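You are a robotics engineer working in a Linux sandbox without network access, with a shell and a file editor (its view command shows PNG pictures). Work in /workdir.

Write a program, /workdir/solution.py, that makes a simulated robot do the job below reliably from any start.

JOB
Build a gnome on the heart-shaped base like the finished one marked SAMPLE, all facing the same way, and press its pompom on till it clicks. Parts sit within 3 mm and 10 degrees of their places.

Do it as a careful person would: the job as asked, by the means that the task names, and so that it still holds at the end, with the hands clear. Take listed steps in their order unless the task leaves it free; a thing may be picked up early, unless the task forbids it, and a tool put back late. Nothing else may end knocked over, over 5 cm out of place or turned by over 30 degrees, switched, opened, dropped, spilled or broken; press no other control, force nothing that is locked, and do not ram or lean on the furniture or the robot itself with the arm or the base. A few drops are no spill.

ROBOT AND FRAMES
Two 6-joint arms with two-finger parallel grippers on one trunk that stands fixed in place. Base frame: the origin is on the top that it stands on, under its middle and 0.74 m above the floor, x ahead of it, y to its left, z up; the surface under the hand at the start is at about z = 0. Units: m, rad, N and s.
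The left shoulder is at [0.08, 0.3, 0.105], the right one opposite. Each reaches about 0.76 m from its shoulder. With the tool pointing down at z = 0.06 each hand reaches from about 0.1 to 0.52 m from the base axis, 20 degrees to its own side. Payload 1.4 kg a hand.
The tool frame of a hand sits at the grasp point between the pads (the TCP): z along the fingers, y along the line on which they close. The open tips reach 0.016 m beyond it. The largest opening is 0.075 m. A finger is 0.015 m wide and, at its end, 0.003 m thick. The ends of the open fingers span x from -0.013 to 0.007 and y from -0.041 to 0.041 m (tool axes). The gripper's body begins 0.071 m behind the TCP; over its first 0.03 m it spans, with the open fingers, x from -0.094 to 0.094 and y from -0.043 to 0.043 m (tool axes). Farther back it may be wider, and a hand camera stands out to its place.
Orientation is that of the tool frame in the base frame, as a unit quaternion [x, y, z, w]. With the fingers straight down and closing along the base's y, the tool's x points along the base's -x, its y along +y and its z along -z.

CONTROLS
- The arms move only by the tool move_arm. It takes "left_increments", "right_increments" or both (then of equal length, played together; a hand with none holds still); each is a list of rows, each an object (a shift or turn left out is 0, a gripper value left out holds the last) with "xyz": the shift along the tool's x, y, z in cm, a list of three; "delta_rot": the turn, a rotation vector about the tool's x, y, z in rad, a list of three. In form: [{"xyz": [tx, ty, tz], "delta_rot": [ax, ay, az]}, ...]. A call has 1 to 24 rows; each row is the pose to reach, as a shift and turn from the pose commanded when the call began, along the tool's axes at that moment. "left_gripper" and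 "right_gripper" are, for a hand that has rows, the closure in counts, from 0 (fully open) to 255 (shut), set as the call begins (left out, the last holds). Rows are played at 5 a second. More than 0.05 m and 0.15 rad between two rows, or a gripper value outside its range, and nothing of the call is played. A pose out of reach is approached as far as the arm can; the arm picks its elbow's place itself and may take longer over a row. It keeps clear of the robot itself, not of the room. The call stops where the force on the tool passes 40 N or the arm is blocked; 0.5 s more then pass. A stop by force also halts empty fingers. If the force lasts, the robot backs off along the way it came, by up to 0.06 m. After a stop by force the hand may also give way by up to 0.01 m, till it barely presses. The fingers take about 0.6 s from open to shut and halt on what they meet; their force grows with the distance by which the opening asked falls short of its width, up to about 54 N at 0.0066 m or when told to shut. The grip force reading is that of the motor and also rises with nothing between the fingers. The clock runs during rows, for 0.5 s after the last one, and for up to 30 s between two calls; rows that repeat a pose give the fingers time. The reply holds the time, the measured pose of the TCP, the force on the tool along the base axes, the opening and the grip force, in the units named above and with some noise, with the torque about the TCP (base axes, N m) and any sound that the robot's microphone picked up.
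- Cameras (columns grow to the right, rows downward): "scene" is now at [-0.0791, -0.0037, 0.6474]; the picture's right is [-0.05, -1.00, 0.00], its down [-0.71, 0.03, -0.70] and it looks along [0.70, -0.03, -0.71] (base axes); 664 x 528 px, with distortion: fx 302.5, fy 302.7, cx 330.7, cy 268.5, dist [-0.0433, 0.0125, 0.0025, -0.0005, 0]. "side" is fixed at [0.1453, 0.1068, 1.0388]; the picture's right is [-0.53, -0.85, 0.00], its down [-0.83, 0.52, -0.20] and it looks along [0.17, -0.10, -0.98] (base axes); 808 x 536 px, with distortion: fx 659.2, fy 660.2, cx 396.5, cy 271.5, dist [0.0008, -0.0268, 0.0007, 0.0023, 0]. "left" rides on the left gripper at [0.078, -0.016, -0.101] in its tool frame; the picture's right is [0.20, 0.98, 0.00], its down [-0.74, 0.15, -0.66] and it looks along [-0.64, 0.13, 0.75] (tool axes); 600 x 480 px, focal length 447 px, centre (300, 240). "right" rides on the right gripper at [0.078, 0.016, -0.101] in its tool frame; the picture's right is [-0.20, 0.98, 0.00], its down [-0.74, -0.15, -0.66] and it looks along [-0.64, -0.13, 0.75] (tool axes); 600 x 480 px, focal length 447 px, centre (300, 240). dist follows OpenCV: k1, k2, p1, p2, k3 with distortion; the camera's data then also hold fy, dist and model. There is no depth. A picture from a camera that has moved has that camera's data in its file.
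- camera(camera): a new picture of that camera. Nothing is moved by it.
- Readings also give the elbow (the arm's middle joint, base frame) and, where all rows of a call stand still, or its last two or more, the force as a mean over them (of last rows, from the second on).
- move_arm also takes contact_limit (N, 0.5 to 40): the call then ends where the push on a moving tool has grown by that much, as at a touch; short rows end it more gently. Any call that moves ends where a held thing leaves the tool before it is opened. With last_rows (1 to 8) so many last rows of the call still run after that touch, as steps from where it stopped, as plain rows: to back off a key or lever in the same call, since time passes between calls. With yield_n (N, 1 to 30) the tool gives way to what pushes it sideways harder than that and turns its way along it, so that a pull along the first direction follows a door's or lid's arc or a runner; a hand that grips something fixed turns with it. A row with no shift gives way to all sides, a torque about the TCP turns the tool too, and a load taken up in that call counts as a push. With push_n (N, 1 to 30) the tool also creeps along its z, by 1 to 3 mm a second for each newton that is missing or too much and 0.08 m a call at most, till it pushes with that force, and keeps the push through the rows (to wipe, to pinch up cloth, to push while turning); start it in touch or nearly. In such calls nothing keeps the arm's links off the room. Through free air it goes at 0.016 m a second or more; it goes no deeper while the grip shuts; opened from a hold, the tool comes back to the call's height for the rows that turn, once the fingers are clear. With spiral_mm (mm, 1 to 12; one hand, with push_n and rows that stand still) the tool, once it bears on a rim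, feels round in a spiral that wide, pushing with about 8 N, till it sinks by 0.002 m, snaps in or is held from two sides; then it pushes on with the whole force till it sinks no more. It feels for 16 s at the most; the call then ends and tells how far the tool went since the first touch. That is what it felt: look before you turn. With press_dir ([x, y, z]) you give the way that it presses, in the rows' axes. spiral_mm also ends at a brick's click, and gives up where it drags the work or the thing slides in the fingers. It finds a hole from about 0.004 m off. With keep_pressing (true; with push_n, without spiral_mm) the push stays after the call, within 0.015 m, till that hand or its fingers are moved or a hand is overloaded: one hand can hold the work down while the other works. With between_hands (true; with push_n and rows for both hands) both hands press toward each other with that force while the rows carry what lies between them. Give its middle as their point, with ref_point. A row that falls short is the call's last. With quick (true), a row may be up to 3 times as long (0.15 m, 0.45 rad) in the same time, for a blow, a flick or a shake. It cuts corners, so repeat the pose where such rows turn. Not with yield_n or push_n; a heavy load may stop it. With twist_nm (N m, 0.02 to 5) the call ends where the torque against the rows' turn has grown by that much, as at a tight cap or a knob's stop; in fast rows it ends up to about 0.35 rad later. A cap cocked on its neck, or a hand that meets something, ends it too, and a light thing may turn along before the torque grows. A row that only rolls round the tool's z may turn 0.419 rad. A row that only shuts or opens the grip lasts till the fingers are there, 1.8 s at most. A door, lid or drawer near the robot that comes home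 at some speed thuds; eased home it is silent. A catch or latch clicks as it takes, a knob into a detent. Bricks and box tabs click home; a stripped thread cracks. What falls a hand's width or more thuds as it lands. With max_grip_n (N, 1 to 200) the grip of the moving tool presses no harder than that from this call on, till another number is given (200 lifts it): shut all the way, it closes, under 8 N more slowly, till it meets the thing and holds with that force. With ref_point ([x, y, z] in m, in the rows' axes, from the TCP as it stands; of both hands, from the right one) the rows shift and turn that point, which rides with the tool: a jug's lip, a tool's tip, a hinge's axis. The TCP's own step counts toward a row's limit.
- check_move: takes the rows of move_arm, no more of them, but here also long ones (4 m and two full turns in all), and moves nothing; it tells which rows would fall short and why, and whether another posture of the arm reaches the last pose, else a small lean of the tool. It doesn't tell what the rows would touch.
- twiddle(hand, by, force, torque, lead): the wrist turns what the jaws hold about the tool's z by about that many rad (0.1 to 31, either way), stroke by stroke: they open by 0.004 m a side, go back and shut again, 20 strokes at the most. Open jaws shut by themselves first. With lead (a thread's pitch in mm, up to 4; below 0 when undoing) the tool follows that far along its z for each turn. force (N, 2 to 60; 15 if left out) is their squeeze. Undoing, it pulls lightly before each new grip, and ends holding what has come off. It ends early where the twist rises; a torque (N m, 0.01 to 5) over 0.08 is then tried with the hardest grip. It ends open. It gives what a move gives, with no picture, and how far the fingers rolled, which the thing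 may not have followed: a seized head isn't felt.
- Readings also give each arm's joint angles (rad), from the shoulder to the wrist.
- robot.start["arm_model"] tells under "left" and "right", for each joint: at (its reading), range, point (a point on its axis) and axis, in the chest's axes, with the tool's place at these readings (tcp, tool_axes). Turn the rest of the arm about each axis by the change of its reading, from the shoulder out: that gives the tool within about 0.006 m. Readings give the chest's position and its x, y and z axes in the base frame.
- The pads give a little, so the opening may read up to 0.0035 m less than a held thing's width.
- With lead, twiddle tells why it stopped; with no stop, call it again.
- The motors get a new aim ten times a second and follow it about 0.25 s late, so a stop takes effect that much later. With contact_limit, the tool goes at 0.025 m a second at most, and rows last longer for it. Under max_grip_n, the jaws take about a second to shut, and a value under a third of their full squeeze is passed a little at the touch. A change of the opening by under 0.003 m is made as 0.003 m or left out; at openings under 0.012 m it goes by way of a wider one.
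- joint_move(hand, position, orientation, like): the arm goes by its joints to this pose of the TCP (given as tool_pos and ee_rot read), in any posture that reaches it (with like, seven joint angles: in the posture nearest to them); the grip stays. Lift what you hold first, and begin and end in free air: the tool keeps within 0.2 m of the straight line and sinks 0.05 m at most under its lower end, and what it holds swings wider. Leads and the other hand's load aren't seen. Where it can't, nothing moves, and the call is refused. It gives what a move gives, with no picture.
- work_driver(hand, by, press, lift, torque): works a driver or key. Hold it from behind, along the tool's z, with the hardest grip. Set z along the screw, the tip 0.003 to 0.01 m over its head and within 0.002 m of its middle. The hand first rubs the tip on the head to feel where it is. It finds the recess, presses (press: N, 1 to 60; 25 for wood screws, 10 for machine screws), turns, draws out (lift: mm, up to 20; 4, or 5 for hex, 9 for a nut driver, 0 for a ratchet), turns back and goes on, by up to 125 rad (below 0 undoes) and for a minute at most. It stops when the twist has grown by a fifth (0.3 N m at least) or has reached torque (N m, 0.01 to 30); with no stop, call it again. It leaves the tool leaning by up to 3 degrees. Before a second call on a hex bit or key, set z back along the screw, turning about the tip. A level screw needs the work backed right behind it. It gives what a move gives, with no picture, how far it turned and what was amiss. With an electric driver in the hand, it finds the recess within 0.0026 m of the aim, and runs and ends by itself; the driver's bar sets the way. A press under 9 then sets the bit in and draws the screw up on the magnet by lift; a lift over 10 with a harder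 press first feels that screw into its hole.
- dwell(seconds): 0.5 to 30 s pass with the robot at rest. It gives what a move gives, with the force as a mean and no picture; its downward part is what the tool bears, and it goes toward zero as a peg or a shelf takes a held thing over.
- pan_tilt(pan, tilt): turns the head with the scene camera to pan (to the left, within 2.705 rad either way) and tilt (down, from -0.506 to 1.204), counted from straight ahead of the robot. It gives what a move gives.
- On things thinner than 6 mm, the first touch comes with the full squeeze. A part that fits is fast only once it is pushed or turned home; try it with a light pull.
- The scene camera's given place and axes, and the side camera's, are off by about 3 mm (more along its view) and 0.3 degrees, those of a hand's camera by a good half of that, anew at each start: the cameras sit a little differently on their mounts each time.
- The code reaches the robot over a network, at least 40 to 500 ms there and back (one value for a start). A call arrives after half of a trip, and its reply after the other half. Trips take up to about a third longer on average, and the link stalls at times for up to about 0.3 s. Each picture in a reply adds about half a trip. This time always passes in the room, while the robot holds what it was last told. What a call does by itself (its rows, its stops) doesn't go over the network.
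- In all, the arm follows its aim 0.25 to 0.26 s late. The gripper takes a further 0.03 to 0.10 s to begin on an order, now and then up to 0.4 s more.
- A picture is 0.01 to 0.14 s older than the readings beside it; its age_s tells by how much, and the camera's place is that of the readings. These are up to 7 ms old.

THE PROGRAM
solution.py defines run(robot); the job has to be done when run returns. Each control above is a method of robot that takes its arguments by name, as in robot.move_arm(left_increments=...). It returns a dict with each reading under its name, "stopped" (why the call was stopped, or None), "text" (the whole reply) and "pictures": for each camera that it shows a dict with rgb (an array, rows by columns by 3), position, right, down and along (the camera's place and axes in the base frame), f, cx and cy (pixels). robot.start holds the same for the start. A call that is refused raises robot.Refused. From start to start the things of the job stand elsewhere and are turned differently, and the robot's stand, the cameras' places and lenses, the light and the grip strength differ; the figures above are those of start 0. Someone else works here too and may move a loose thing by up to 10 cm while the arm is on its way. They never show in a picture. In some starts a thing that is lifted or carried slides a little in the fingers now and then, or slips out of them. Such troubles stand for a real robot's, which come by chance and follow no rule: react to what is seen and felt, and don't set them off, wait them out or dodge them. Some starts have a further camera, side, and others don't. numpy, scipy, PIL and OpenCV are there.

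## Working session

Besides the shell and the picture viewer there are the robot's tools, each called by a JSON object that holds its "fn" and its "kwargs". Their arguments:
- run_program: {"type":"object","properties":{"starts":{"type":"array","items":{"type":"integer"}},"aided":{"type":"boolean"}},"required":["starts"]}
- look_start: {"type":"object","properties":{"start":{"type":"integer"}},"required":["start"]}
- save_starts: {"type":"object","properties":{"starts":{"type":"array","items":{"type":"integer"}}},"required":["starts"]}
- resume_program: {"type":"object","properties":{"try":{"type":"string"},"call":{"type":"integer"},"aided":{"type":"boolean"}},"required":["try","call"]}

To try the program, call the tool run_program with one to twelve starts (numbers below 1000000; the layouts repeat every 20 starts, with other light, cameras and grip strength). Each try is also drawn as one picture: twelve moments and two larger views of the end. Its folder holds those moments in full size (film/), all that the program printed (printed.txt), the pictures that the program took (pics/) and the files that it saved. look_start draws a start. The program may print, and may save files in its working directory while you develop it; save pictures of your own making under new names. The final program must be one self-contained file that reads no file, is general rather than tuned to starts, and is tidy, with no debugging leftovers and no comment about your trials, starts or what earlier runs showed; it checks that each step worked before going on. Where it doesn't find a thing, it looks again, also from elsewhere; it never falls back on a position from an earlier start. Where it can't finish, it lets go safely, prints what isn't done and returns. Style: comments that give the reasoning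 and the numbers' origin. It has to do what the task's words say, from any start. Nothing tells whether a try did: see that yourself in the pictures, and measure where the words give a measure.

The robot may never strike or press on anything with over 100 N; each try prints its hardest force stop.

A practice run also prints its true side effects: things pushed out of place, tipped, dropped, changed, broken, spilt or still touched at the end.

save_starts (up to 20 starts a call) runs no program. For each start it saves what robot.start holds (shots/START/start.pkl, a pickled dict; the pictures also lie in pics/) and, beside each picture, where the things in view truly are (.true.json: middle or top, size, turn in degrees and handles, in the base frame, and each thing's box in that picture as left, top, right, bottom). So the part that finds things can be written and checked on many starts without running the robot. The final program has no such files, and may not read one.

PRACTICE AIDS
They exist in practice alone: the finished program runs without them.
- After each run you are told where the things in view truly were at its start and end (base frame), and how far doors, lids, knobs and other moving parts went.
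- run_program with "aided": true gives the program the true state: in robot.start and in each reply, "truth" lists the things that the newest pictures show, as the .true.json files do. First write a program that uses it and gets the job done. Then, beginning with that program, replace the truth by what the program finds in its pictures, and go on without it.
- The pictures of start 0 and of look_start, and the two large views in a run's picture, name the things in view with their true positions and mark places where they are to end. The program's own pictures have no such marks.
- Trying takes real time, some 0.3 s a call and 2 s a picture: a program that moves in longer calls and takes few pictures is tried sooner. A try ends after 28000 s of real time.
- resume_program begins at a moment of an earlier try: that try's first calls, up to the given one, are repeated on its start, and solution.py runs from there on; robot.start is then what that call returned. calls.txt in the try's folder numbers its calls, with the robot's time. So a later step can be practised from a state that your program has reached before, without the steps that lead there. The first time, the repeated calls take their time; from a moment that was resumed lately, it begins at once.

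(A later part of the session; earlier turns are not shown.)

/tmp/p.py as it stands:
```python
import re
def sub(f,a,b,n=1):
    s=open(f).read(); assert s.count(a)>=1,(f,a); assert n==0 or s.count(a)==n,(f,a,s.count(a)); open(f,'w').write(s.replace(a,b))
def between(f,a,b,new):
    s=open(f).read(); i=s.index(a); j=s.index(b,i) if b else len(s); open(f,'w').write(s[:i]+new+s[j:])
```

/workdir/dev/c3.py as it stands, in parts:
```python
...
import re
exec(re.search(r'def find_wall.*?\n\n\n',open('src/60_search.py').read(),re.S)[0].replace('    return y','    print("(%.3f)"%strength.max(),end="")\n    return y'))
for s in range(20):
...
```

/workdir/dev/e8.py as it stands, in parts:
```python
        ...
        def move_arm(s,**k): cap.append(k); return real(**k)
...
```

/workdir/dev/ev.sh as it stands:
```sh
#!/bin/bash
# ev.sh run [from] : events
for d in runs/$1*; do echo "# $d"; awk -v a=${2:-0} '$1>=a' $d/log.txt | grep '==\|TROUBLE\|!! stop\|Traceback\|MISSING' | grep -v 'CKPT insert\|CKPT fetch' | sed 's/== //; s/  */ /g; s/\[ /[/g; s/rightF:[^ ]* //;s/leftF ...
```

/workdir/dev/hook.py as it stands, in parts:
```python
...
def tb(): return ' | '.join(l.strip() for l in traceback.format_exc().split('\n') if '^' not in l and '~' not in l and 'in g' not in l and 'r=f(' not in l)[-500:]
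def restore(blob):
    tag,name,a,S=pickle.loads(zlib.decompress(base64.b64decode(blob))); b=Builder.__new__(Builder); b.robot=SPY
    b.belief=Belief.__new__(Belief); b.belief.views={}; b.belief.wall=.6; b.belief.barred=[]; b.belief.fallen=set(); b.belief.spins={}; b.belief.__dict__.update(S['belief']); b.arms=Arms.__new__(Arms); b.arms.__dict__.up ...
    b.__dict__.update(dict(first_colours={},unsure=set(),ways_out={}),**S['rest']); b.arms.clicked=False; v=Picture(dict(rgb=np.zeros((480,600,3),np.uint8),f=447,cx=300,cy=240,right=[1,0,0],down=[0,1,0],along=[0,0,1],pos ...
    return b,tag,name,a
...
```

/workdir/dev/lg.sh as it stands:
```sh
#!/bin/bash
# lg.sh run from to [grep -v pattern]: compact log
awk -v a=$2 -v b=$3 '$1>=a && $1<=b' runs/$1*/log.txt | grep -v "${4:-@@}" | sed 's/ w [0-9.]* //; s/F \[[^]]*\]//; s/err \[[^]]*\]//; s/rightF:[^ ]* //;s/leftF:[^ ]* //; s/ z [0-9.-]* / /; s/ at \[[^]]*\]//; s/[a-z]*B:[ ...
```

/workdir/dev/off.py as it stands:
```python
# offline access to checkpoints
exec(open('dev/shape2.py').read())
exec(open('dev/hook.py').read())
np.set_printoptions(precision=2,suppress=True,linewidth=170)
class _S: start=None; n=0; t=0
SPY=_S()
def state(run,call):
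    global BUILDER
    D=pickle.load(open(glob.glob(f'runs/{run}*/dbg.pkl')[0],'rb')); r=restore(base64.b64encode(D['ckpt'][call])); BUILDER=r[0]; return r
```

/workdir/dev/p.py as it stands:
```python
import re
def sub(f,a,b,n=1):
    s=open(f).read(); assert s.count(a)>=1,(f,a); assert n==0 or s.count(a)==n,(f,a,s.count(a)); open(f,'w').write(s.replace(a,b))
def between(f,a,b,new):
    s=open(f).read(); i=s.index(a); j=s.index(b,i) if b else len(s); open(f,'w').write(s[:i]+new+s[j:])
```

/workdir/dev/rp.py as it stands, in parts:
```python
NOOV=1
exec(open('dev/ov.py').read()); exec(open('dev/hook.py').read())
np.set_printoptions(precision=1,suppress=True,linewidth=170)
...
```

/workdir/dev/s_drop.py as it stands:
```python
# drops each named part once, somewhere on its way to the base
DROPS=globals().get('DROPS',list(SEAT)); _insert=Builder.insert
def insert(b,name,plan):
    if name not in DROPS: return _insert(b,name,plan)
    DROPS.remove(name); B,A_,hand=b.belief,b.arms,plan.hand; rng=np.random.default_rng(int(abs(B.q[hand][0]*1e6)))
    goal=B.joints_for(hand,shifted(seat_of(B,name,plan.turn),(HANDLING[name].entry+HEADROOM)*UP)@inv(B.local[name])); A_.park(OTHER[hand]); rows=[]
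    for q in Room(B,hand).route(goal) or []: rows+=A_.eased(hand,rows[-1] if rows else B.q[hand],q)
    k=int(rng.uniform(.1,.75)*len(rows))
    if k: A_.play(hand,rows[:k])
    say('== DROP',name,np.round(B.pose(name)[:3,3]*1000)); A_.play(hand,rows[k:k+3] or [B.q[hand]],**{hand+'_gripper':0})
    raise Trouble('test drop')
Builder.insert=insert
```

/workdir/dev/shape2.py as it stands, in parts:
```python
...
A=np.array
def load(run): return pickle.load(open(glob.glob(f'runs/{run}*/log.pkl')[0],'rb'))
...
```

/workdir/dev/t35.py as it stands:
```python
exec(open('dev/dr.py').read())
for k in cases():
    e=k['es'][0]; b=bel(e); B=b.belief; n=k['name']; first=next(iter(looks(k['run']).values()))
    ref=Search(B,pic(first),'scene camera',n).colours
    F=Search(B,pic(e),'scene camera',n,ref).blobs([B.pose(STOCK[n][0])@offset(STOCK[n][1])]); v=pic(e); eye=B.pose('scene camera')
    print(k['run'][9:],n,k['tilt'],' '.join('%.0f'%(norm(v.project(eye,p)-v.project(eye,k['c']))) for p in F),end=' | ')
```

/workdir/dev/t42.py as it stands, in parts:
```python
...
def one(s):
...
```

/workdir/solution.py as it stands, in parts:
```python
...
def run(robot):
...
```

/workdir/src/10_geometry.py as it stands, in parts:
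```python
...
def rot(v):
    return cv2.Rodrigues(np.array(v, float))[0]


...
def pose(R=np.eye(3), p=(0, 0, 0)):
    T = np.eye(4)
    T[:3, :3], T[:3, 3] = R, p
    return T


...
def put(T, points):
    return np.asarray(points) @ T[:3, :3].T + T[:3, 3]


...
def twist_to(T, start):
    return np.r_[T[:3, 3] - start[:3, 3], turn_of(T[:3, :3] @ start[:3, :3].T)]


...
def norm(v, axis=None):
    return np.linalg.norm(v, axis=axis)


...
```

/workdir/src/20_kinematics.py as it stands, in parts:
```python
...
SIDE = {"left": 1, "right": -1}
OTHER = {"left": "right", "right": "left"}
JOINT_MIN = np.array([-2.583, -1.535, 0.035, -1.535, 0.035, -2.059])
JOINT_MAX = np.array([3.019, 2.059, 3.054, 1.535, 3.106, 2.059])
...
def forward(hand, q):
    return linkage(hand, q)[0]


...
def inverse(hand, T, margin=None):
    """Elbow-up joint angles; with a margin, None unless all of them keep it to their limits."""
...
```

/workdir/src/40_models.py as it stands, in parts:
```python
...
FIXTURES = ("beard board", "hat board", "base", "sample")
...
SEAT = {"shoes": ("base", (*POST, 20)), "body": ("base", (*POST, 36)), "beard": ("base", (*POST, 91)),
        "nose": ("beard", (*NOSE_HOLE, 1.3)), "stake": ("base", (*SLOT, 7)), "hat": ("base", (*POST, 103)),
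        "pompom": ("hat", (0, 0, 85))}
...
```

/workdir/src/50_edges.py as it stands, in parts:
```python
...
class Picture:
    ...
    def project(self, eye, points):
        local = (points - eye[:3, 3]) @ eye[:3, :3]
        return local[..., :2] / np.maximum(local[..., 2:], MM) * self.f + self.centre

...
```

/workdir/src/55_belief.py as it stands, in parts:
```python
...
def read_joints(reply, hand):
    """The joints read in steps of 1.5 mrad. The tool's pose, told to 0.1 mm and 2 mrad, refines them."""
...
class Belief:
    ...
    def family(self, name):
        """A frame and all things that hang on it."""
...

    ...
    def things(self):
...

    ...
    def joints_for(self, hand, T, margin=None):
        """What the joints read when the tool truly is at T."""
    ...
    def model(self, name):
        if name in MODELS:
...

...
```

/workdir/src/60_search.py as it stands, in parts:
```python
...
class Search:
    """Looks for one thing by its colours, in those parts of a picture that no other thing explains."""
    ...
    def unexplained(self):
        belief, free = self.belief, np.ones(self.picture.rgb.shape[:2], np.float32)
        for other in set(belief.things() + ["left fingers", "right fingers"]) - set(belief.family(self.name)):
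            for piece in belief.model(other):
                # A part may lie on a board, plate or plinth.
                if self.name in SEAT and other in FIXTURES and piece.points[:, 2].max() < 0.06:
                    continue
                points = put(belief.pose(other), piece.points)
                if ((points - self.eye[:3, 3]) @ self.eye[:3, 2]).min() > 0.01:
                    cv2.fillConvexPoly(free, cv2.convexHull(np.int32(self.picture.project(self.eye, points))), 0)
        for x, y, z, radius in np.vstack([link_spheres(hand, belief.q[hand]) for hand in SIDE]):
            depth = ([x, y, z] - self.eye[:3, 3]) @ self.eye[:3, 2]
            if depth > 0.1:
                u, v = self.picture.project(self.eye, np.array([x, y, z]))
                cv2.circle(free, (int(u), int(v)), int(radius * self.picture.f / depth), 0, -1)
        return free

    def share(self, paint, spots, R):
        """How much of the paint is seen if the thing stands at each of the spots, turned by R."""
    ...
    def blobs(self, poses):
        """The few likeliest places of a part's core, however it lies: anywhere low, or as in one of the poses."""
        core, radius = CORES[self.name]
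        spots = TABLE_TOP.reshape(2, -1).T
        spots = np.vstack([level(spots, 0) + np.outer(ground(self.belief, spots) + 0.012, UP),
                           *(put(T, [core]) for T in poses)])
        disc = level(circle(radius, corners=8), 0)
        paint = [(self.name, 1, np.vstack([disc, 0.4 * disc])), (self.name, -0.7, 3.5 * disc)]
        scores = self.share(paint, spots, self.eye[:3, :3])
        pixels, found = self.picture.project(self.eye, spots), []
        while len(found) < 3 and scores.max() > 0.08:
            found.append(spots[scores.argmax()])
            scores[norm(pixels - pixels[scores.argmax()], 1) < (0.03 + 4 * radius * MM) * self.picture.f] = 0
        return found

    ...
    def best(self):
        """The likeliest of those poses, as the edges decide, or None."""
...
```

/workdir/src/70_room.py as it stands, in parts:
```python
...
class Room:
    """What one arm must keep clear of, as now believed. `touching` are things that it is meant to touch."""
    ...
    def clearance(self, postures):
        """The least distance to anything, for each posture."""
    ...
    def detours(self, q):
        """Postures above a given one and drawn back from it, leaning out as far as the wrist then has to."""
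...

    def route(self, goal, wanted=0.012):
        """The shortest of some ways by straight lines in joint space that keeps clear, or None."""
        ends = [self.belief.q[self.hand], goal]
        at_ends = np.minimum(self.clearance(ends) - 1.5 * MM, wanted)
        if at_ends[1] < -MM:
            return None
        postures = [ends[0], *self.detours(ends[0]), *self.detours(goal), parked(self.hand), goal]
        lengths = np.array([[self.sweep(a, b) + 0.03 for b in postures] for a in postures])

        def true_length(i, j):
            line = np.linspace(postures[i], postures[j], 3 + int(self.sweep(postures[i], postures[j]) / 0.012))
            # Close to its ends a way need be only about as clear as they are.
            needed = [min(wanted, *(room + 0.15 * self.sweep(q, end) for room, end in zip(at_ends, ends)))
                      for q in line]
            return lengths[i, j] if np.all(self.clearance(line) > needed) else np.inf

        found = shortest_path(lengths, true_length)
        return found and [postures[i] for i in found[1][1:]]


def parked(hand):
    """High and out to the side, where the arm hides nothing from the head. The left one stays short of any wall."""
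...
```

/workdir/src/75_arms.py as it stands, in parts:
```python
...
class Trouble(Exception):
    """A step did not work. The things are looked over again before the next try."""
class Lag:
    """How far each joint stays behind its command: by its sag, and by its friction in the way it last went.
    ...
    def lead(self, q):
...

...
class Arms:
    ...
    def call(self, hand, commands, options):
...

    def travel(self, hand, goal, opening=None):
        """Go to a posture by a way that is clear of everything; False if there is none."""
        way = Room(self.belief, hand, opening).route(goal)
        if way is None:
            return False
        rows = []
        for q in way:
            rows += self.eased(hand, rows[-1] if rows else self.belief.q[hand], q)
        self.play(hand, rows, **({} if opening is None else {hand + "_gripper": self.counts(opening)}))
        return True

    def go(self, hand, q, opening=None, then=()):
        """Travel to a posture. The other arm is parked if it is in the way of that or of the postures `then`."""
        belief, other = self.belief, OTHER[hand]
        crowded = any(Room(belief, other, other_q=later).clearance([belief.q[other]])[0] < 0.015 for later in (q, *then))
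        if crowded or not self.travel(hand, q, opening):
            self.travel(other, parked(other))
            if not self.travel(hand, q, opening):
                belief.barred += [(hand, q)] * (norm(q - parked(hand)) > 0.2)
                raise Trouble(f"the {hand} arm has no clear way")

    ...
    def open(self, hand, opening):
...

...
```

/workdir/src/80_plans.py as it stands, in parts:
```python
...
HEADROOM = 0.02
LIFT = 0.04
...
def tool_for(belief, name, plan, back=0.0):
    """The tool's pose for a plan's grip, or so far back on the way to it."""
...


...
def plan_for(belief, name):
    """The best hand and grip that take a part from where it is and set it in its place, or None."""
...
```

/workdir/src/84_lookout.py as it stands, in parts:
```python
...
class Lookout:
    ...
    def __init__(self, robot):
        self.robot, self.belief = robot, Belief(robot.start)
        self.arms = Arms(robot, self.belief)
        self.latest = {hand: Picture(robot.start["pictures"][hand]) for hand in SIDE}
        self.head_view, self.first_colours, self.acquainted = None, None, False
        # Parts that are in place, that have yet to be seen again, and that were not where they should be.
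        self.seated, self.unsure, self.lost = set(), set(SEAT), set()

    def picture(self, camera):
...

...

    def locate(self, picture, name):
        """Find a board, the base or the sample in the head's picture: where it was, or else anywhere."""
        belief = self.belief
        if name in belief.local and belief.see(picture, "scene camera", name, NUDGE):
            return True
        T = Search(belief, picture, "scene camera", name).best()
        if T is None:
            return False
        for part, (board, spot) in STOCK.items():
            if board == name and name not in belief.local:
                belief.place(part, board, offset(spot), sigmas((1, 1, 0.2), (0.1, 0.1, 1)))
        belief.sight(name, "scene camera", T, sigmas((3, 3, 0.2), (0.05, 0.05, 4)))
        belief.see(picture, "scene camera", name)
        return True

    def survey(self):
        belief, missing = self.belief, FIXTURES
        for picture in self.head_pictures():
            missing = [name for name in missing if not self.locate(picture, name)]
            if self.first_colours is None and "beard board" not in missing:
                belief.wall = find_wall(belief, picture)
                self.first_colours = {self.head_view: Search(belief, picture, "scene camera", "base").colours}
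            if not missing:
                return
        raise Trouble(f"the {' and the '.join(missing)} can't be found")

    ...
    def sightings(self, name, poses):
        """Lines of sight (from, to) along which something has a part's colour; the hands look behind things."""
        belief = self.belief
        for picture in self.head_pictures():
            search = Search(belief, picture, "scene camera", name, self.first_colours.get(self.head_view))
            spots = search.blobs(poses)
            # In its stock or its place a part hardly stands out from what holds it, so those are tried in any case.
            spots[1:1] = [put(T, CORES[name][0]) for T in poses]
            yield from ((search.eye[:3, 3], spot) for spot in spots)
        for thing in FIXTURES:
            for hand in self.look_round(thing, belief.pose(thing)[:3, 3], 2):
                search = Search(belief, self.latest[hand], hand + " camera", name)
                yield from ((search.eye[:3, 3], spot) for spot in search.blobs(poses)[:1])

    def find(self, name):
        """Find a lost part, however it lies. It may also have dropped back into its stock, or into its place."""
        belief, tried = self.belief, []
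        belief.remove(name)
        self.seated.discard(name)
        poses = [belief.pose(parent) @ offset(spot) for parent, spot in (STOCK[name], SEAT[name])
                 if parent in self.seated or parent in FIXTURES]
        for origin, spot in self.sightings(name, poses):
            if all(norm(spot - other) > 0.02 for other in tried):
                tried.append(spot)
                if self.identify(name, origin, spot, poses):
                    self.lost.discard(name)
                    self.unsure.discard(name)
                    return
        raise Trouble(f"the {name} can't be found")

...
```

```bash
cd /workdir; W=140 bash dev/ev.sh 039_start38 | grep -v "Traceback" | head -40; W=140 bash dev/ev.sh 039_start35 | head -70
```

```text
# runs/039_start38
 14 38 look l MISSING shoes:0.82/339/1 beardB:0.88/139/1 nose:X beard:0.69/136/2 body:0.63/43/1 
 17 48 look l MISSING beardB:0.90/160/2 nose:X beard:0.71/278/1 shoes:0.87/223/2 body:0.78/111/1 
 17 48 CKPT find nose
 20 58 identify nose [380 60 12] [0.379, 0.059, 0.013]
 25 73 lies q 0.79 1s
 25 73 spin margin 9.8 best 20.2 turn 138
 25 73 identified True at [376 60 13] tilt 3 yaw 137 true [379 59 13] tilt 0
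 25 73 take shoes left cost 1.1 w 42 az 0 pitch 50 (world pitch 50) turn 0.0
 31 96 take shoes left cost 1.1 w 42 az 0 pitch 50 (world pitch 50) turn 0.0
 37 113 take shoes left cost 1.1 w 42 az 0 pitch 50 (world pitch 50) turn 0.0
 43 129 take shoes left cost 1.1 w 42 az 0 pitch 50 (world pitch 50) turn 0.0
 49 146 take shoes left cost 1.1 w 42 az 0 pitch 50 (world pitch 50) turn 0.0
 55 162 take shoes left cost 1.1 w 42 az 0 pitch 50 (world pitch 50) turn 0.0
 61 179 take shoes left cost 1.1 w 42 az 0 pitch 50 (world pitch 50) turn 0.0
 67 196 take shoes left cost 1.1 w 42 az 0 pitch 50 (world pitch 50) turn 0.0
110 268 set shoes
110 268 take base right cost 0.2 w 9 az 90 pitch 36 (world pitch 36) turn 68
130 309 take base right cost 0.3 w 9 az 0 pitch 36 (world pitch 36) turn 45
148 342 take body right cost 0.4 w 55 az 45 pitch 42 (world pitch 42) turn 0.0
183 393 set body
183 393 take beard left cost 1.3 w 45 az -15 pitch 36 (world pitch 36) turn 0.0
222 461 set beard
222 461 take nose right cost 0.5 w 19 az -180 pitch 22 (world pitch 22) turn 195
264 534 set nose
264 534 take stake right cost 0.1 w 54 az 0 pitch 12 (world pitch 12) turn 0.0
302 587 set stake
302 587 take hat right cost 0.7 w 44 az 0 pitch 46 (world pitch 46) turn 0.0
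337 638 set hat
337 638 take pompom left cost 0.5 w 25 az -60 pitch 42 (world pitch 42) turn 345
378 704 set pompom
384 723 END None
# runs/039_start35
 12 33 take base left cost 0.4 w 9 az -90 pitch 36 (world pitch 36) turn -75
 31 72 take base left cost 0.2 w 9 az 0 pitch 36 (world pitch 36) turn -51
 50 109 take shoes left cost 1.4 w 42 az 20 pitch 50 (world pitch 50) turn 0.0
 65 139 !! stopped in row 10 (left hand): the held thing left the tool; the commanded pose is now the measured one 
 65 139 TROUBLE the left arm was stopped: stopped in row 10 (left hand): the held thing left the tool; the commanded pose is now the measure
 78 167 CKPT find shoes
 81 174 identify shoes [256 240 27] [0.26, 0.243, 0.023]
 85 186 lies q 0.73 34s
 85 186 identified True at [262 244 23] tilt 180 yaw 84 true [260 243 23] tilt 180
 85 186 take shoes right cost 0.8 w 56 az -180 pitch 126 (world pitch 54) turn None
101 246 CKPT handover shoes
101 246 hand over shoes left cost 0.7 w 42 az -10 pitch 50 (world pitch 130) turn 0.0
121 294 handed at [331 44 260] tilt 98 yaw 169 true [328 42 259] tilt 98
144 328 set shoes
144 328 take base right cost 0.3 w 9 az 90 pitch 36 (world pitch 36) turn 76
162 366 take body right cost 0.1 w 55 az 60 pitch 42 (world pitch 42) turn 0.0
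197 418 set body
197 418 take beard left cost 0.3 w 45 az 0 pitch 36 (world pitch 36) turn 0.0
220 469 TROUBLE the left arm can't reach its aim
228 489 take base right cost 0.3 w 9 az 90 pitch 36 (world pitch 36) turn -49
270 567 set beard
270 567 take nose left cost 1.1 w 19 az -15 pitch 30 (world pitch 30) turn 15
296 627 TROUBLE the right arm met something
305 658 TROUBLE the right arm met something
314 690 TROUBLE the right arm met something
346 742 set nose
346 742 take base left cost 0.8 w 9 az 0 pitch 28 (world pitch 28) turn 50
373 793 take stake right cost 0.1 w 54 az 0 pitch 12 (world pitch 12) turn 0.0
415 856 set stake
415 856 take hat right cost 1.0 w 44 az 45 pitch 46 (world pitch 46) turn 0.0
456 928 set hat
456 928 take pompom left cost 0.8 w 25 az -60 pitch 50 (world pitch 50) turn 15
500 995 set pompom
505 1012 END None
```

```bash
cd /workdir; cat > /tmp/e.py <<'E'
exec(open('dev/p.py').read())
f='src/60_search.py'
between(f,'''        for other in set(belief.things() + ["left fingers"''','        for x, y, z, radius in np.vstack','''        for other in set(belief.things() + ["left fingers", "right fingers"]) - set(belief.family(self.name)):
            for piece in belief.model(other):
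                points = put(belief.pose(other), piece.points)
                if ((points - self.eye[:3, 3]) @ self.eye[:3, 2]).min() > 0.01:
                    hull = cv2.convexHull(np.int32(self.picture.project(self.eye, points)))
                    # A part may lie on a board, plate or plinth; but their blurred edges can also pass for one.
                    if self.name in SEAT and other in FIXTURES and piece.points[:, 2].max() < 0.06:
                        cv2.polylines(trust, [hull], True, 0.6, 5)
                        cv2.fillConvexPoly(trust, hull, 0.6)
                    else:
                        cv2.fillConvexPoly(free, hull, 0)
''')
sub(f,'belief, free = self.belief, np.ones(self.picture.rgb.shape[:2], np.float32)','belief, (free, trust) = self.belief, np.ones((2, *self.picture.rgb.shape[:2]), np.float32)')
sub(f,'''0, -1)
        return free
''','''0, -1)
        return free * trust
''')
sub(f,'scores.max() > 0.08','scores.max() > 0.06')
f='src/75_arms.py'
sub(f,'''                belief.barred += [(hand, q)] * (norm(q - parked(hand)) > 0.2)
''','''                if norm(q - parked(hand)) > 0.2:
                    belief.barred.append((hand, q))
''')
f='src/84_lookout.py'
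sub(f,'''        self.head_view, self.first_colours, self.acquainted = None, None, False
''','''        self.head_view, self.first_colours, self.acquainted, self.vain_searches = None, None, False, 0
''')
sub(f,'''    def locate(self''','''    def search(self, picture, camera, name):
        """After a search in vain the colours may be farther off."""
        before = self.first_colours.get(self.head_view) if name in SEAT and camera == "scene camera" else None
        return Search(self.belief, picture, camera, name, 1.4 ** (self.vain_searches % 3), before)

    def locate(self''')
sub(f,'T = Search(belief, picture, "scene camera", name).best()','T = self.search(picture, "scene camera", name).best()')
sub(f,'Search(belief, picture, "scene camera", "base").colours','self.search(picture, "scene camera", "base").colours')
sub(f,'Search(belief, picture, "scene camera", name, self.first_colours.get(self.head_view))','self.search(picture, "scene camera", name)')
sub(f,'Search(belief, self.latest[hand], hand + " camera", name)','self.search(self.latest[hand], hand + " camera", name)')
sub(f,'''        raise Trouble(f"the {' and the '.join(missing)} can't''','''        self.vain_searches += 1
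        raise Trouble(f"the {' and the '.join(missing)} can't''')
sub(f,'''        raise Trouble(f"the {name} can't be found")''','''        self.vain_searches += 1
        raise Trouble(f"the {name} can't be found")''')
sub('dev/hook.py','dict(first_colours={},','dict(vain_searches=0,first_colours={},')
sub('dev/t35.py',"n,ref)","n,1,ref)")
E
python3 /tmp/e.py; python3 dev/t42.py | head -12; python3 dev/t35.py; echo; bash dev/lg.sh 039_start38 25 45 | grep -v Traceback | cut -c1-120; bash dev/lg.sh 039_start38 66 74 | cut -c1-120
```

```text
98 0 [0.64 0.52 0.49] [[376, 60, 12], [392, -108, 32], [388, -32, 32]] [0.379 0.059 0.013]
nose []
beard board [ 0.18   0.2    0.217  0.297  0.323  0.36  -0.234 -0.168 -0.048] 80
hat board [ 0.198  0.223  0.261  0.296  0.339  0.378 -0.357 -0.192 -0.045] 43
base [0.022 0.091 0.115 0.175 0.213 0.239 0.143 0.249 0.335] 80
sample [ 0.103  0.126  0.136  0.056  0.193  0.229 -0.502 -0.193 -0.046] 60
nose [ 0.073  0.158  0.207  0.124  0.156  0.186 -0.052  0.225  0.364] 60
2 shoes 180 2 189 367 | 2 body 98 8 29 | 2 beard 62 10 222 230 | 2 nose 107 2 104 75 | 2 stake 90 16 | 2 hat 103 15 14 | 2 pompom 100 73 3 77 | 10 shoes 0 7 197 266 | 10 body 180 10 160 | 12 shoes 180 6 355 107 | 12 body 0 3 | 12 beard 0 350 267 284 | 12 stake 63 9 | 12 hat 0 3 33 | 12 pompom 34 1 105 110 | 16 shoes 180 8 235 257 | 16 body 98 7 70 | 16 beard 39 6 272 212 | 16 stake 82 11 | 16 hat 103 14 31 | 16 pompom 63 2 88 196 | 3 shoes 0 4 482 127 | 3 body 98 8 | 3 beard 62 9 286 224 | 3 nose 0 1 160 178 | 3 stake 82 17 | 3 hat 0 9 | 3 pompom 0 1 45 40 | 5 shoes 0 1 390 144 | 5 body 0 5 | 5 beard 180 9 306 269 | 5 nose 143 2 69 82 | 5 stake 57 14 | 5 hat 83 2 33 | 5 pompom 0 1 80 125 | 7 shoes 0 5 202 379 | 7 body 98 11 | 7 beard 166 4 257 312 | 7 nose 107 4 173 192 |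 7 stake 0 5 | 7 hat 103 8 25 | 7 pompom 145 3 132 141 | 
 25 73 look l base:.93/107/1 
 25 73 == lies q 0.79 1s
 25 73 == spin margin 9.8 best 20.2 turn 138
 25 73 == identified True tilt 3 yaw 137 true [379 59 13] tilt 0
 25 73 == CKPT fetch shoes
 25 73 == take shoes left cost 1.1az 0 pitch 50 (world pitch 50) turn 0.0
 26 86 move l 17 
 27 86 look l shoes:.83/308/1 beard:.76/260/1 body:.85/95/1 
 28 90 move r 1 
 29 94 move l 10 
 30 96 move l 4 
 31 96 survey wall 0.577 base:.87/161/0 base:359,-52,0/-176 sample:588,-275,0/-62 shoes:304,312,15/-92 body:386,219,15/-
 31 96 == CKPT fetch shoes
 31 96 == take shoes left cost 1.1az 0 pitch 50 (world pitch 50) turn 0.0
 32 103 move l 6 
 33 103 look l shoes:.85/312/1 beard:.79/258/0 body:.84/90/0 
 34 106 move r 1 
 35 110 move l 10 
 36 113 move l 5 
 37 113 survey wall 0.577 base:.87/161/0 base:359,-52,0/-176 sample:588,-275,0/-62 shoes:304,313,15/-92 body:386,219,15/
 37 113 == CKPT fetch shoes
 37 113 == take shoes left cost 1.1az 0 pitch 50 (world pitch 50) turn 0.0
 38 120 move l 7 
 39 120 look l shoes:.84/313/0 beard:.79/239/0 body:.85/82/0 
 40 123 move r 1 
 41 127 move l 10 
 42 129 move l 4 
 43 129 survey wall 0.577 base:.87/161/0 base:359,-52,0/-176 sample:588,-275,0/-62 shoes:304,313,15/-92 body:386,220,15/
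 43 129 == CKPT fetch shoes
 43 129 == take shoes left cost 1.1az 0 pitch 50 (world pitch 50) turn 0.0
 44 136 move l 7 
 45 136 look l shoes:.83/313/0 beard:.80/243/0 body:.86/88/0 
 66 196 move l 5 
 67 196 survey wall 0.577 base:.87/161/0 base:359,-52,0/-176 sample:588,-275,0/-62 shoes:304,313,15/-92 body:386,220,15/
 67 196 == CKPT fetch shoes
 67 196 == take shoes left cost 1.1az 0 pitch 50 (world pitch 50) turn 0.0
 68 204 move l 6 
 69 204 look l shoes:.84/300/3 beard:.80/240/2 body:.88/87/1 
 70 210 move l 19 
 71 210 look l shoes:.84/193/0 beard:.65/221/5 body:.76/128/0 
 72 212 move l 3 
 73 212 look l shoes:.84/261/1 beard:.62/224/4 body:.79/57/0 
 74 215 move l 2 
```

```bash
cd /workdir; cat dev/rp.py; cat > dev/t43.py <<'E'
exec(open('dev/off.py').read())
D=pickle.load(open(glob.glob('runs/039_start38/dbg.pkl')[0],'rb'))
b,*_=state('039_start38',31); B=b.belief
plan=plan_for(B,'shoes'); hand=plan.hand
post=lambda back: B.joints_for(hand,tool_for(B,'shoes',plan,back))
e=[e for e in D['looks'] if e['n']==33][0]; B.q['left']=e['q']['left']
R=Room(B,hand,plan.opening); print(R.clearance([B.q[hand],post(LIFT),post(HEADROOM),post(0)])*1000,post(LIFT),B.q[hand])
print(R.route(post(LIFT)))
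for q in R.detours(post(LIFT)): print(np.round(R.clearance(np.linspace(post(LIFT),q,8))*1000,1),q)
print(JOINT_MIN,JOINT_MAX)
E
python3 dev/t43.py; grep -n "def inverse" -A28 src/20_kinematics.py; grep -n "def shortest_path" -A22 src/*.py
```

```text
NOOV=1
exec(open('dev/ov.py').read()); exec(open('dev/hook.py').read())
np.set_printoptions(precision=1,suppress=True,linewidth=170)
class _S: start=None; n=0; t=0; pic=None
SPY=_S()
def replay(run,call,upto,each=None):
    global BUILDER
    D=pickle.load(open(glob.glob(f'runs/{run}*/dbg.pkl')[0],'rb')); b,tag,name,a=restore(base64.b64encode(D['ckpt'][call])); BUILDER=b
    L=looks(run); M={n:(x,r) for n,x,r in D['moves']}; B=b.belief
    for n in range(call+1,upto+1):
        SPY.n=n
        if n in M:
            x,r=M[n]; h='left' if 'left_increments' in x else 'right'; B.moved(h,A([read_joints(r,h)])); B.moved(OTHER[h],[read_joints(r,OTHER[h])]); B.opening[h]=r[h+'_gripper_width']
        elif n in L and L[n]['cam']!='scene':
            e=L[n]; SPY.pic=(n,e['data'],None); b.picture=lambda c:pic(e)
            if each: each(b,e)
            b.look(e['cam'],name,SEAT[name][0])
    return b
def shot(B,v,hand,sc=.75):
    its=[(B.model(n),B.pose(n)) for n in B.things()+['left fingers','right fingers']]
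    return cv2.resize(draw(v,B.pose(hand+' camera'),its,flip=hand!='scene'),(int(600*sc),int(480*sc)),interpolation=cv2.INTER_AREA)
def relook(run,n):
    global BUILDER
    e=looks(run)[n]; b,tag,w,_=restore(base64.b64encode(e['before'])); BUILDER=b; v=pic(e); SPY.n=n; SPY.pic=(n,e['data'],None); b.picture=lambda c:v
    b.look(e['cam'],*w); return b,v,e
[41.43  8.95  8.76  4.14] [-0.15 -0.78  2.70  0.34  1.41 -0.10] [ 0.15 -0.51  2.32  0.91  1.81  0.58]
None
[8.90 9.10 8.40 7.80 7.40 7.10 6.90 6.80] [-0.15 -0.79  2.59  0.46  1.41 -0.10]
[ 8.90  8.90  8.60  9.10 10.30 12.30 14.00 16.20] [-0.15 -0.77  2.42  0.61  1.41 -0.10]
[ 8.90  9.70 12.00 16.60 21.30 27.40 34.60 42.60] [-0.15 -0.72  2.20  0.77  1.41 -0.10]
[ 8.90 10.60 16.80 24.80 35.70 48.50 62.60 71.40] [-0.16 -0.69  1.93  1.02  1.40 -0.11]
[  8.90  -0.10 -10.20 -20.40 -30.70 -40.90 -51.00 -60.60] [-0.24 -1.17  2.67  0.77  1.34 -0.16]
[  8.90   0.20  -9.20 -17.60 -25.90 -33.30 -38.10 -39.40] [-0.27 -1.10  2.41  0.96  1.32 -0.17]
[  8.90  -1.10  -7.70 -11.70  -9.90  -2.20   9.30  16.50] [-0.60 -1.02  2.05  1.34  1.07 -0.42]
[-2.58 -1.53  0.04 -1.53  0.04 -2.06] [3.02 2.06 3.05 1.53 3.11 2.06]
52:def inverse(hand, T, margin=None):
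53-    """Elbow-up joint angles; with a margin, None unless all of them keep it to their limits."""
54-    s = SIDE[hand]
55-    centre = T[:3, 3] - T[:3, :3] @ WRIST_TO_TCP - arm_foot(hand)
56-    azimuth = np.arctan2(centre[1], centre[0])
57-    M = rot_z(-azimuth) @ T[:3, :3] @ TOOL_DOWN
58-    pitch = np.arctan2(M[0, 2], M[2, 2])
59-    side, roll = -np.arcsin(np.clip(M[1, 2], -1, 1)), np.arctan2(M[1, 0], M[1, 1])
60-    x = np.hypot(centre[0], centre[1]) - SHOULDER[0] + WRIST_DROP * np.sin(pitch)
61-    z = centre[2] - SHOULDER[2] + WRIST_DROP * np.cos(pitch)
62-    reach, length = np.hypot(x, z), norm(FOREARM)
63-    # A nearly stretched elbow turns much for a small step of the tool.
64-    if margin is not None and not 0.12 < reach < UPPER_ARM + length - 0.003 - 0.1 * margin:
65-        return None
66-    cosine = (UPPER_ARM ** 2 + reach ** 2 - length ** 2) / (2 * UPPER_ARM * reach)
67-    upper = np.arctan2(x, z) - np.arccos(np.clip(cosine, -1, 1))
68-    fore = (np.arctan2(x - UPPER_ARM * np.sin(upper), z - UPPER_ARM * np.cos(upper))
69-            - np.arctan2(FOREARM[0], FOREARM[2]))
70-    q = np.array([-s * azimuth, upper, fore - upper + np.pi / 2, pitch - fore + np.pi / 2,
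71-                  s * side + np.pi / 2, s * roll])
72-    if margin is not None and (np.any(q < JOINT_MIN + margin) or np.any(q > JOINT_MAX - margin)):
73-        return None
74-    return q
75-
76-
77-def weight_levers(hand, q):
78-    """Lever of the weight that hangs beyond each joint; the links bend in proportion to it."""
79-    T, points, axes = linkage(hand, q)
80-    masses = np.array([points[2], points[3], points[4] + 0.06 * T[:3, 2]])
src/10_geometry.py:118:def shortest_path(lengths, true_length):
src/10_geometry.py-119-    """(length, nodes) from a graph's first node to its last, or None.
src/10_geometry.py-120-
src/10_geometry.py-121-    `lengths` are lower bounds. True lengths take long to find, so only those along the best path are.
src/10_geometry.py-122-    """
src/10_geometry.py-123-    known = set()
src/10_geometry.py-124-    while True:
src/10_geometry.py-125-        total, before = dijkstra(lengths, indices=0, return_predecessors=True)
src/10_geometry.py-126-        if np.isinf(total[-1]):
src/10_geometry.py-127-            return None
src/10_geometry.py-128-        path = [len(lengths) - 1]
src/10_geometry.py-129-        while path[0]:
src/10_geometry.py-130-            path.insert(0, before[path[0]])
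src/10_geometry.py-131-        edge = next((edge for edge in zip(path, path[1:]) if edge not in known), None)
src/10_geometry.py-132-        if edge is None:
src/10_geometry.py-133-            return total[-1], path
src/10_geometry.py-134-        known.add(edge)
src/10_geometry.py-135-        lengths[edge] = true_length(*edge)
src/10_geometry.py-136-
src/10_geometry.py-137-
```

```bash
cd /workdir; cat > /tmp/e.py <<'E'
exec(open('dev/p.py').read())
f='src/75_arms.py'
sub(f,'def travel(self, hand, goal, opening=None):','def travel(self, hand, goal, opening=None, wanted=0.012):')
sub(f,'.route(goal)\n','.route(goal, wanted)\n')
sub(f,'''            if not self.travel(hand, q, opening):
                if norm''','''            if not (self.travel(hand, q, opening) or self.travel(hand, q, opening, wanted=0.004)):
                if norm''')
sub('src/70_room.py','def route(self, goal, wanted=0.012)','def route(self, goal, wanted)')
sub('dev/s_drop.py','route(goal)','route(goal,.008)')
E
python3 /tmp/e.py; cat > dev/mvs.py <<'E'
# mvs.py run call... : what was commanded and read
exec(open('dev/off.py').read())
import sys
D=pickle.load(open(glob.glob(f'runs/{sys.argv[1]}*/dbg.pkl')[0],'rb')); M={n:(a,r) for n,a,r in D['moves']}
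for n in map(int,sys.argv[2:]):
    if n not in M: continue
    a,r=M[n]; h='left' if 'left_increments' in a else 'right'
    print(n,h,len(a[h+'_increments']),'q',read_joints(r,h),'goal',r.get('goal'),'pos',r[h+'_tool_pos'],'F',r[h+'_wrist_force'],'| other',read_joints(r,OTHER[h]))
E
python3 dev/mvs.py 039_start35 216 217 218 219 220 221 293 294 295 296 303 304 305 313 314; bash dev/lg.sh 039_start35 210 222;  bash dev/lg.sh 039_start35 288 322; grep -A3 "^220 \|^ *220[: ]" runs/039_start35/calls.txt | cut -c1-600; python3 dev/mvs.py 039_start36 160 161 162 163;  bash dev/lg.sh 039_start36 155 166
```

```text
217 left 4 q [1.12 0.33 1.36 1.12 2.05 0.95] goal [1.13 0.32 1.37 1.11 2.05 0.95] pos [0.2777, -0.0501, 0.1528] F [1.4, -0.9, 2.7] | other [ 0.48 -0.41  1.82  1.38  1.22 -0.75]
220 left 3 q [1.13 0.33 1.36 1.12 2.05 0.95] goal None pos [0.2768, -0.0502, 0.1516] F [1.1, -1.2, 0.9] | other [ 0.48 -0.41  1.82  1.38  1.22 -0.75]
221 left 9 q [1.13 0.32 1.37 1.10 2.05 0.94] goal [1.13 0.33 1.36 1.12 2.05 0.95] pos [0.2777, -0.052, 0.1507] F [1.9, -3.6, 1.5] | other [ 0.48 -0.41  1.82  1.38  1.22 -0.75]
294 left 11 q [1.03 0.19 1.57 0.88 1.58 0.10] goal [1.02 0.18 1.58 0.88 1.57 0.09] pos [0.2606, -0.0444, 0.1469] F [-2.3, 3.4, -1.7] | other [-0.65 -0.40  1.82  1.21  1.57  0.00]
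295 right 24 q [ 1.58 -0.75  2.19  1.35  2.35  1.01] goal None pos [0.1499, -0.172, 0.1761] F [2.2, -0.4, -1.0] | other [1.04 0.19 1.57 0.88 1.58 0.10]
296 right 24 q [-0.66 -0.41  1.82  1.21  1.57 -0.00] goal None pos [0.2417, -0.4415, 0.2158] F [-1.2, 0.2, 0.1] | other [1.04 0.19 1.57 0.88 1.58 0.10]
303 left 1 q [1.03 0.18 1.56 0.88 1.58 0.10] goal [1.02 0.19 1.58 0.87 1.57 0.09] pos [0.2622, -0.046, 0.1509] F [-1.1, 1.7, -0.4] | other [-0.66 -0.41  1.82  1.20  1.57 -0.00]
304 right 24 q [ 1.59 -0.89  2.00  1.38  2.24  0.67] goal None pos [0.139, -0.1833, 0.2378] F [-1.4, 0.8, 1.0] | other [1.03 0.18 1.56 0.88 1.58 0.10]
305 right 24 q [-0.65 -0.40  1.83  1.22  1.59  0.02] goal None pos [0.2403, -0.439, 0.2115] F [-0.5, 2.9, -3.0] | other [1.03 0.18 1.56 0.88 1.58 0.10]
313 right 24 q [ 1.59 -0.77  2.20  1.37  2.38  1.01] goal None pos [0.1521, -0.1771, 0.1781] F [-1.9, 1.5, 2.3] | other [1.04 0.18 1.58 0.88 1.58 0.10]
314 right 24 q [-0.65 -0.41  1.81  1.21  1.58  0.01] goal None pos [0.2423, -0.4416, 0.2174] F [0.3, 0.0, 1.6] | other [1.04 0.18 1.57 0.88 1.58 0.10]
210 447 move l 4 
211 447 look l beard:.61/278/1 (retried) 
211 447 == CKPT insert beard
212 453 move l 17 [beard xy [-3.0 1.6] (entry+19.3) rot [-0.2 -0.1 0.5]]
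214 462 move r 30 [beard xy [-1.9 1.1] (entry+19.4) rot [-0.2 -0.2 0.3]]
215 462 look l beard:.59/278/0 [beard xy [-1.9 1.1] (entry+19.4) rot [-0.2 -0.1 0.4]]
216 462 look r base:.85/100/1 beard:.60/212/1 body:.84/154/1 shoes:.90/108/1 [beard xy [-2.1 0.9] (entry+19.7) rot [-0.3 -0.1 0.5]]
217 465 move l 3 [beard xy [-0.2 0.6] (entry+8.4) rot [-0.2 0.1 0.2]]
218 465 look l beard:.61/278/0 base:X body:.80/26/0 (retried) [beard xy [-0.3 0.6] (entry+8.4) rot [-0.2 0.1 0.2]]
219 465 look r base:.85/91/0 beard:.62/225/2 body:.84/154/0 shoes:.90/109/0 [beard xy [-0.3 0.5] (entry+8.3) rot [-0.2 0.1 0.2]]
220 469 TROUBLE the left arm can't reach its aim
221 471 move l ...... [beard xy [1.7 0.8] (entry+6.1) rot [0.1 -0.2 -0.1]]
222 473 move l 6 [beard xy [0.5 -0.3] (entry+90.2) rot [0.6 -0.7 -0.2]]
288 604 move l ...+.. 
289 605 move l ...+.. 
290 606 move l ...+.. 
291 609 move l ...... 
292 611 move l 5 
293 611 look l nose:.66/106/2 
293 611 == CKPT insert nose
294 614 move l 10 [nose xy [1.9 0.3] (entry+21.9) rot [0.1 0.2 15.2]]
296 627 TROUBLE the right arm met something
297 630 move l ...... [nose xy [3.1 0.6] (entry+22.7) rot [0.2 0.0 15.2]]
298 632 move l 7 [nose xy [3.2 -1.6] (entry+113.9) rot [0.7 0.0 15.1]]
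300 638 move l 24 
301 638 survey wall 0.535 base:.84/115/0 base:264,-64,0/-144 sample:565,-292,0/-95 shoes:287,-72,20/-144 body:287,-71,36/-145 beard:287,-72,91/-144 no
301 638 == CKPT fetch nose
301 638 == CKPT insert nose
303 646 move l 24 [nose xy [1.5 2.6] (entry+26.0) rot [0.8 0.1 15.3]]
305 658 TROUBLE the right arm met something
306 661 move l ...... [nose xy [2.4 3.2] (entry+26.7) rot [1.0 0.1 15.2]]
307 663 move l 6 [nose xy [4.3 2.7] (entry+106.9) rot [1.0 0.1 15.0]]
309 670 move l 24 
310 670 survey wall 0.535 base:.84/115/0 base:264,-64,0/-144 sample:565,-292,0/-95 shoes:287,-72,20/-144 body:287,-71,36/-145 beard:287,-72,91/-144 no
310 670 == CKPT fetch nose
310 670 == CKPT insert nose
312 677 move l 24 [nose xy [1.7 -0.3] (entry+23.1) rot [0.5 0.2 15.4]]
314 690 TROUBLE the right arm met something
315 693 move l ...... [nose xy [4.2 0.4] (entry+23.7) rot [0.6 0.3 14.9]]
316 695 move l 7 [nose xy [4.9 -2.3] (entry+114.3) rot [0.6 0.3 14.9]]
318 702 move l 24 
319 702 survey wall 0.535 base:.84/115/0 base:264,-64,0/-144 sample:565,-292,0/-95 shoes:287,-72,20/-144 body:287,-71,36/-145 beard:287,-72,91/-144 no
319 702 == CKPT fetch nose
319 702 == CKPT insert nose
321 709 move l 24 [nose xy [2.0 -0.2] (entry+22.9) rot [0.8 0.6 15.1]]
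220 468.6 s move_arm
221 471.1 s move_arm
222 473.3 s move_arm
223 474.7 s move_arm
162 left 4 q [1.09 0.93 0.41 1.36 2.14 0.86] goal None pos [0.3607, -0.1397, 0.1581] F [-0.3, 0.8, -0.3] | other [-0.17 -0.32  1.94  1.31  0.89 -1.24]
163 left 4 q [1.09 0.82 0.60 1.22 2.14 0.79] goal None pos [0.3607, -0.1419, 0.162] F [-0.2, 2.6, -1.1] | other [-0.17 -0.32  1.94  1.31  0.89 -1.24]
155 297 move l 5 
156 297 look l beard:.68/269/1 
156 297 == CKPT insert beard
157 303 move l 20 [beard xy [-0.8 -2.0] (entry+20.8) rot [-0.1 -0.2 -0.1]]
159 311 move r 29 [beard xy [-0.8 -1.7] (entry+21.0) rot [-0.0 -0.2 -0.1]]
160 311 look l beard:.65/267/1!1.8 (retried) [beard xy [-0.2 -0.9] (entry+21.2) rot [2.8 -1.5 -3.4]]
161 311 look r base:.70/106/1 beard:.69/224/1 body:.87/152/0 shoes:.83/87/2 nose:.73/61/0 [beard xy [-0.3 -0.9] (entry+21.4) rot [2.8 -1.6 -3.4]]
163 316 TROUBLE the left arm met something
164 319 move l ...... [beard xy [0.1 -0.6] (entry+14.7) rot [2.2 -0.7 -3.7]]
165 320 move r 3 [beard xy [0.3 -0.6] (entry+15.1) rot [2.2 -0.8 -3.7]]
```

```bash
cd /workdir; cat > dev/t44.py <<'E'
exec(open('dev/off.py').read())
def cmd(run,n):
    D=pickle.load(open(glob.glob(f'runs/{run}*/dbg.pkl')[0],'rb')); C={h:forward(h,read_joints(D['start'],h)) for h in SIDE}
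    for k,a,r in D['moves']:
        h='left' if 'left_increments' in a else 'right'; Ts=[C[h]@pose(rot(x['delta_rot']),A(x['xyz'])/100) for x in a[h+'_increments']]; C[h]=Ts[-1]; q=read_joints(r,h)
        if k in n:
            print(k,h,'read',q,'cmd',inverse(h,C[h]),'miss',twist_to(forward(h,q),C[h])*1000,r['clock'])
            if len(Ts)>20: print(A([np.r_[inverse(h,T),T[:3,3]] for T in Ts[-8::2]]))
        if r['stopped']: C[h]=forward(h,q)
        if k==220 and '35' in run: C[h]=forward(h,q+Lag(h).lead(q))
cmd('039_start35',(217,220,221,295,304,313,323,324)); cmd('039_start36',(162,))
E
python3 dev/t44.py; python3 dev/mvs.py 039_start39 60 61 62 63 64 65 66 67 68; bash dev/lg.sh 039_start39 56 70
```

```text
217 left read [1.12 0.33 1.36 1.12 2.05 0.95] cmd [1.13 0.32 1.38 1.10 2.06 0.95] miss [ 0.72  1.11  1.25  0.05 16.21  5.47] 465.1
220 left read [1.13 0.33 1.36 1.12 2.05 0.95] cmd [1.13 0.35 1.36 1.13 2.05 0.97] miss [  0.31   0.41   7.47 -14.77  -9.77 -17.67] 468.6
221 left read [1.13 0.32 1.37 1.10 2.05 0.94] cmd [1.13 0.31 1.36 1.11 2.05 0.94] miss [-0.19 -0.47 -8.33 12.90  8.14  0.03] 471.1
295 right read [ 1.58 -0.75  2.19  1.35  2.35  1.01] cmd [ 1.63 -0.75  2.19  1.39  2.38  1.07] miss [ 3.50  1.12 -0.53 -1.57 13.00 -3.27] 621.4
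[[ 0.79 -0.70  2.06  1.40  2.08  0.68  0.19 -0.25  0.19]
 [ 1.08 -0.71  2.10  1.39  2.18  0.81  0.18 -0.22  0.18]
 [ 1.34 -0.73  2.14  1.39  2.28  0.93  0.17 -0.20  0.18]
 [ 1.55 -0.74  2.18  1.39  2.35  1.03  0.15 -0.18  0.18]]
304 right read [ 1.59 -0.89  2.00  1.38  2.24  0.67] cmd [ 1.66 -0.88  1.99  1.42  2.28  0.73] miss [ 2.96  0.48  0.05  3.16  6.32 -4.65] 653.0
[[ 1.22 -0.78  1.95  1.39  2.15  0.61  0.17 -0.20  0.23]
 [ 1.43 -0.82  1.97  1.41  2.21  0.67  0.15 -0.19  0.23]
 [ 1.57 -0.86  1.98  1.41  2.26  0.71  0.14 -0.19  0.24]
 [ 1.65 -0.87  1.99  1.42  2.28  0.73  0.14 -0.18  0.24]]
313 right read [ 1.59 -0.77  2.20  1.37  2.38  1.01] cmd [ 1.64 -0.76  2.19  1.40  2.40  1.06] miss [ 3.64 -0.24 -0.06 -0.47  8.74 -3.92] 684.5
[[ 0.79 -0.71  2.06  1.39  2.11  0.66  0.20 -0.25  0.19]
 [ 1.08 -0.73  2.10  1.40  2.21  0.80  0.18 -0.22  0.19]
 [ 1.34 -0.74  2.15  1.40  2.30  0.92  0.17 -0.20  0.18]
 [ 1.56 -0.75  2.18  1.40  2.37  1.02  0.16 -0.18  0.18]]
323 right read [ 1.46 -0.61  2.28  0.90  2.28  0.74] cmd [ 1.49 -0.61  2.27  0.92  2.29  0.76] miss [  5.29  -0.55   0.04   0.18  -0.22 -13.65] 718.9
162 left read [1.09 0.93 0.41 1.36 2.14 0.86] cmd [1.08 1.00 0.27 1.44 2.14 0.87] miss [ -2.10  -0.14   4.09  -4.75  -9.71 -11.36] 314.8
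60 left 4 q [-0.83 -0.73  2.57  0.83  0.79 -1.09] goal [-0.82 -0.73  2.57  0.83  0.79 -1.09] pos [0.2467, 0.371, 0.0901] F [-0.2, 0.2, -0.3] | other [-0.66 -0.40  1.83  1.21  1.57 -0.01]
61 left 12 q [-0.81 -0.58  1.85  1.38  0.80 -1.06] goal [-0.81 -0.58  1.86  1.37  0.80 -1.07] pos [0.2457, 0.3665, 0.2505] F [2.3, -3.0, -4.2] | other [-0.66 -0.40  1.83  1.21  1.57 -0.01]
62 right 4 q [-0.66 -0.39  1.83  1.21  1.57 -0.01] goal [-0.66 -0.40  1.83  1.21  1.57 -0.01] pos [0.2416, -0.4398, 0.208] F [-0.3, 0.2, -0.6] | other [-0.81 -0.58  1.85  1.38  0.80 -1.06]
63 left 15 q [-0.38 -0.57  1.87  1.34  1.53 -0.07] goal [-0.38 -0.58  1.87  1.35  1.53 -0.07] pos [0.2233, 0.361, 0.2182] F [-0.8, 0.4, -1.4] | other [-0.66 -0.39  1.83  1.21  1.57 -0.01]
65 left 9 q [ 0.33 -0.43  2.20  0.88  1.85  0.51] goal [ 0.34 -0.43  2.20  0.88  1.85  0.51] pos [0.297, 0.2445, 0.1264] F [0.0, -0.2, 1.7] | other [-0.66 -0.39  1.83  1.21  1.57 -0.01]
67 left 12 q [ 1.44 -0.03  2.07  1.24  2.21  1.85] goal None pos [0.1553, 0.073, 0.0799] F [1.2, 1.1, -0.5] | other [-0.66 -0.39  1.83  1.21  1.57 -0.01]
68 left 4 q [ 1.44 -0.05  1.94  1.40  2.22  1.85] goal [ 1.44 -0.05  1.93  1.40  2.21  1.85] pos [0.157, 0.0735, 0.1186] F [-0.6, -1.2, -0.1] | other [-0.66 -0.39  1.83  1.21  1.57 -0.01]
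 56 138 move l .+...- 
 57 141 move l ...... 
 58 143 !! stopped in row 5 (left hand): the held thing left the tool; the commanded pose is now the measured one 
 58 143 TROUBLE the left arm was stopped: stopped in row 5 (left hand): the held thing left the tool; the commanded pose is now the measured one
 59 145 move l ...... 
 60 147 move l ...... 
 61 150 move l 11 
 62 152 move r ...... 
 63 155 move l 14 
 64 155 survey wall 0.619 base:.89/157/1 base:299,-40,0/-90 sample:518,-225,0/-89 body:334,265,15/-90 beard:343,355,69/-90 nose:220,114,0/-2 stake:364
 65 160 move l 8 
 66 160 look l body:.71/189/3 beard:.70/229/1 
 67 164 TROUBLE the left arm can't reach its aim
 68 165 move l 3 
 69 167 move r ...... 
 70 171 move l 16 
```

```bash
cd /workdir; cat > dev/recall.py <<'E'
# recall.py run call: a solution.py that repeats that call and prints the reply's text
import sys,glob,pickle
D=pickle.load(open(glob.glob(f'runs/{sys.argv[1]}*/dbg.pkl')[0],'rb')); a=[a for n,a,r in D['moves'] if n==int(sys.argv[2])][0]
open('solution.py','w').write(f"def run(robot):\n    a={a!r}\n    print(robot.check_move(**a)['text'][:500]); t=robot.move_arm(**a)['text']; print([l[:400] for l in t.split('\\n') if 'reach' in l or 'row' in l])\n"); print(str(a)[:700])
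E
python3 dev/recall.py 039_start35 220
```

```text
{'left_increments': [{'xyz': [0.33824091271594803, 0.06179705465598033, 0.44236766535938954], 'delta_rot': [-0.018754925628024974, 0.023785059746459884, -0.006818304599690567]}, {'xyz': [0.45858556263181915, 0.0638880479633959, 0.5912063230423912], 'delta_rot': [-0.023760173695550425, 0.027196301374160917, -0.010182776907460585]}, {'xyz': [0.45858556263181915, 0.0638880479633959, 0.5912063230423912], 'delta_rot': [-0.023760173695550425, 0.027196301374160917, -0.010182776907460585]}]}
```

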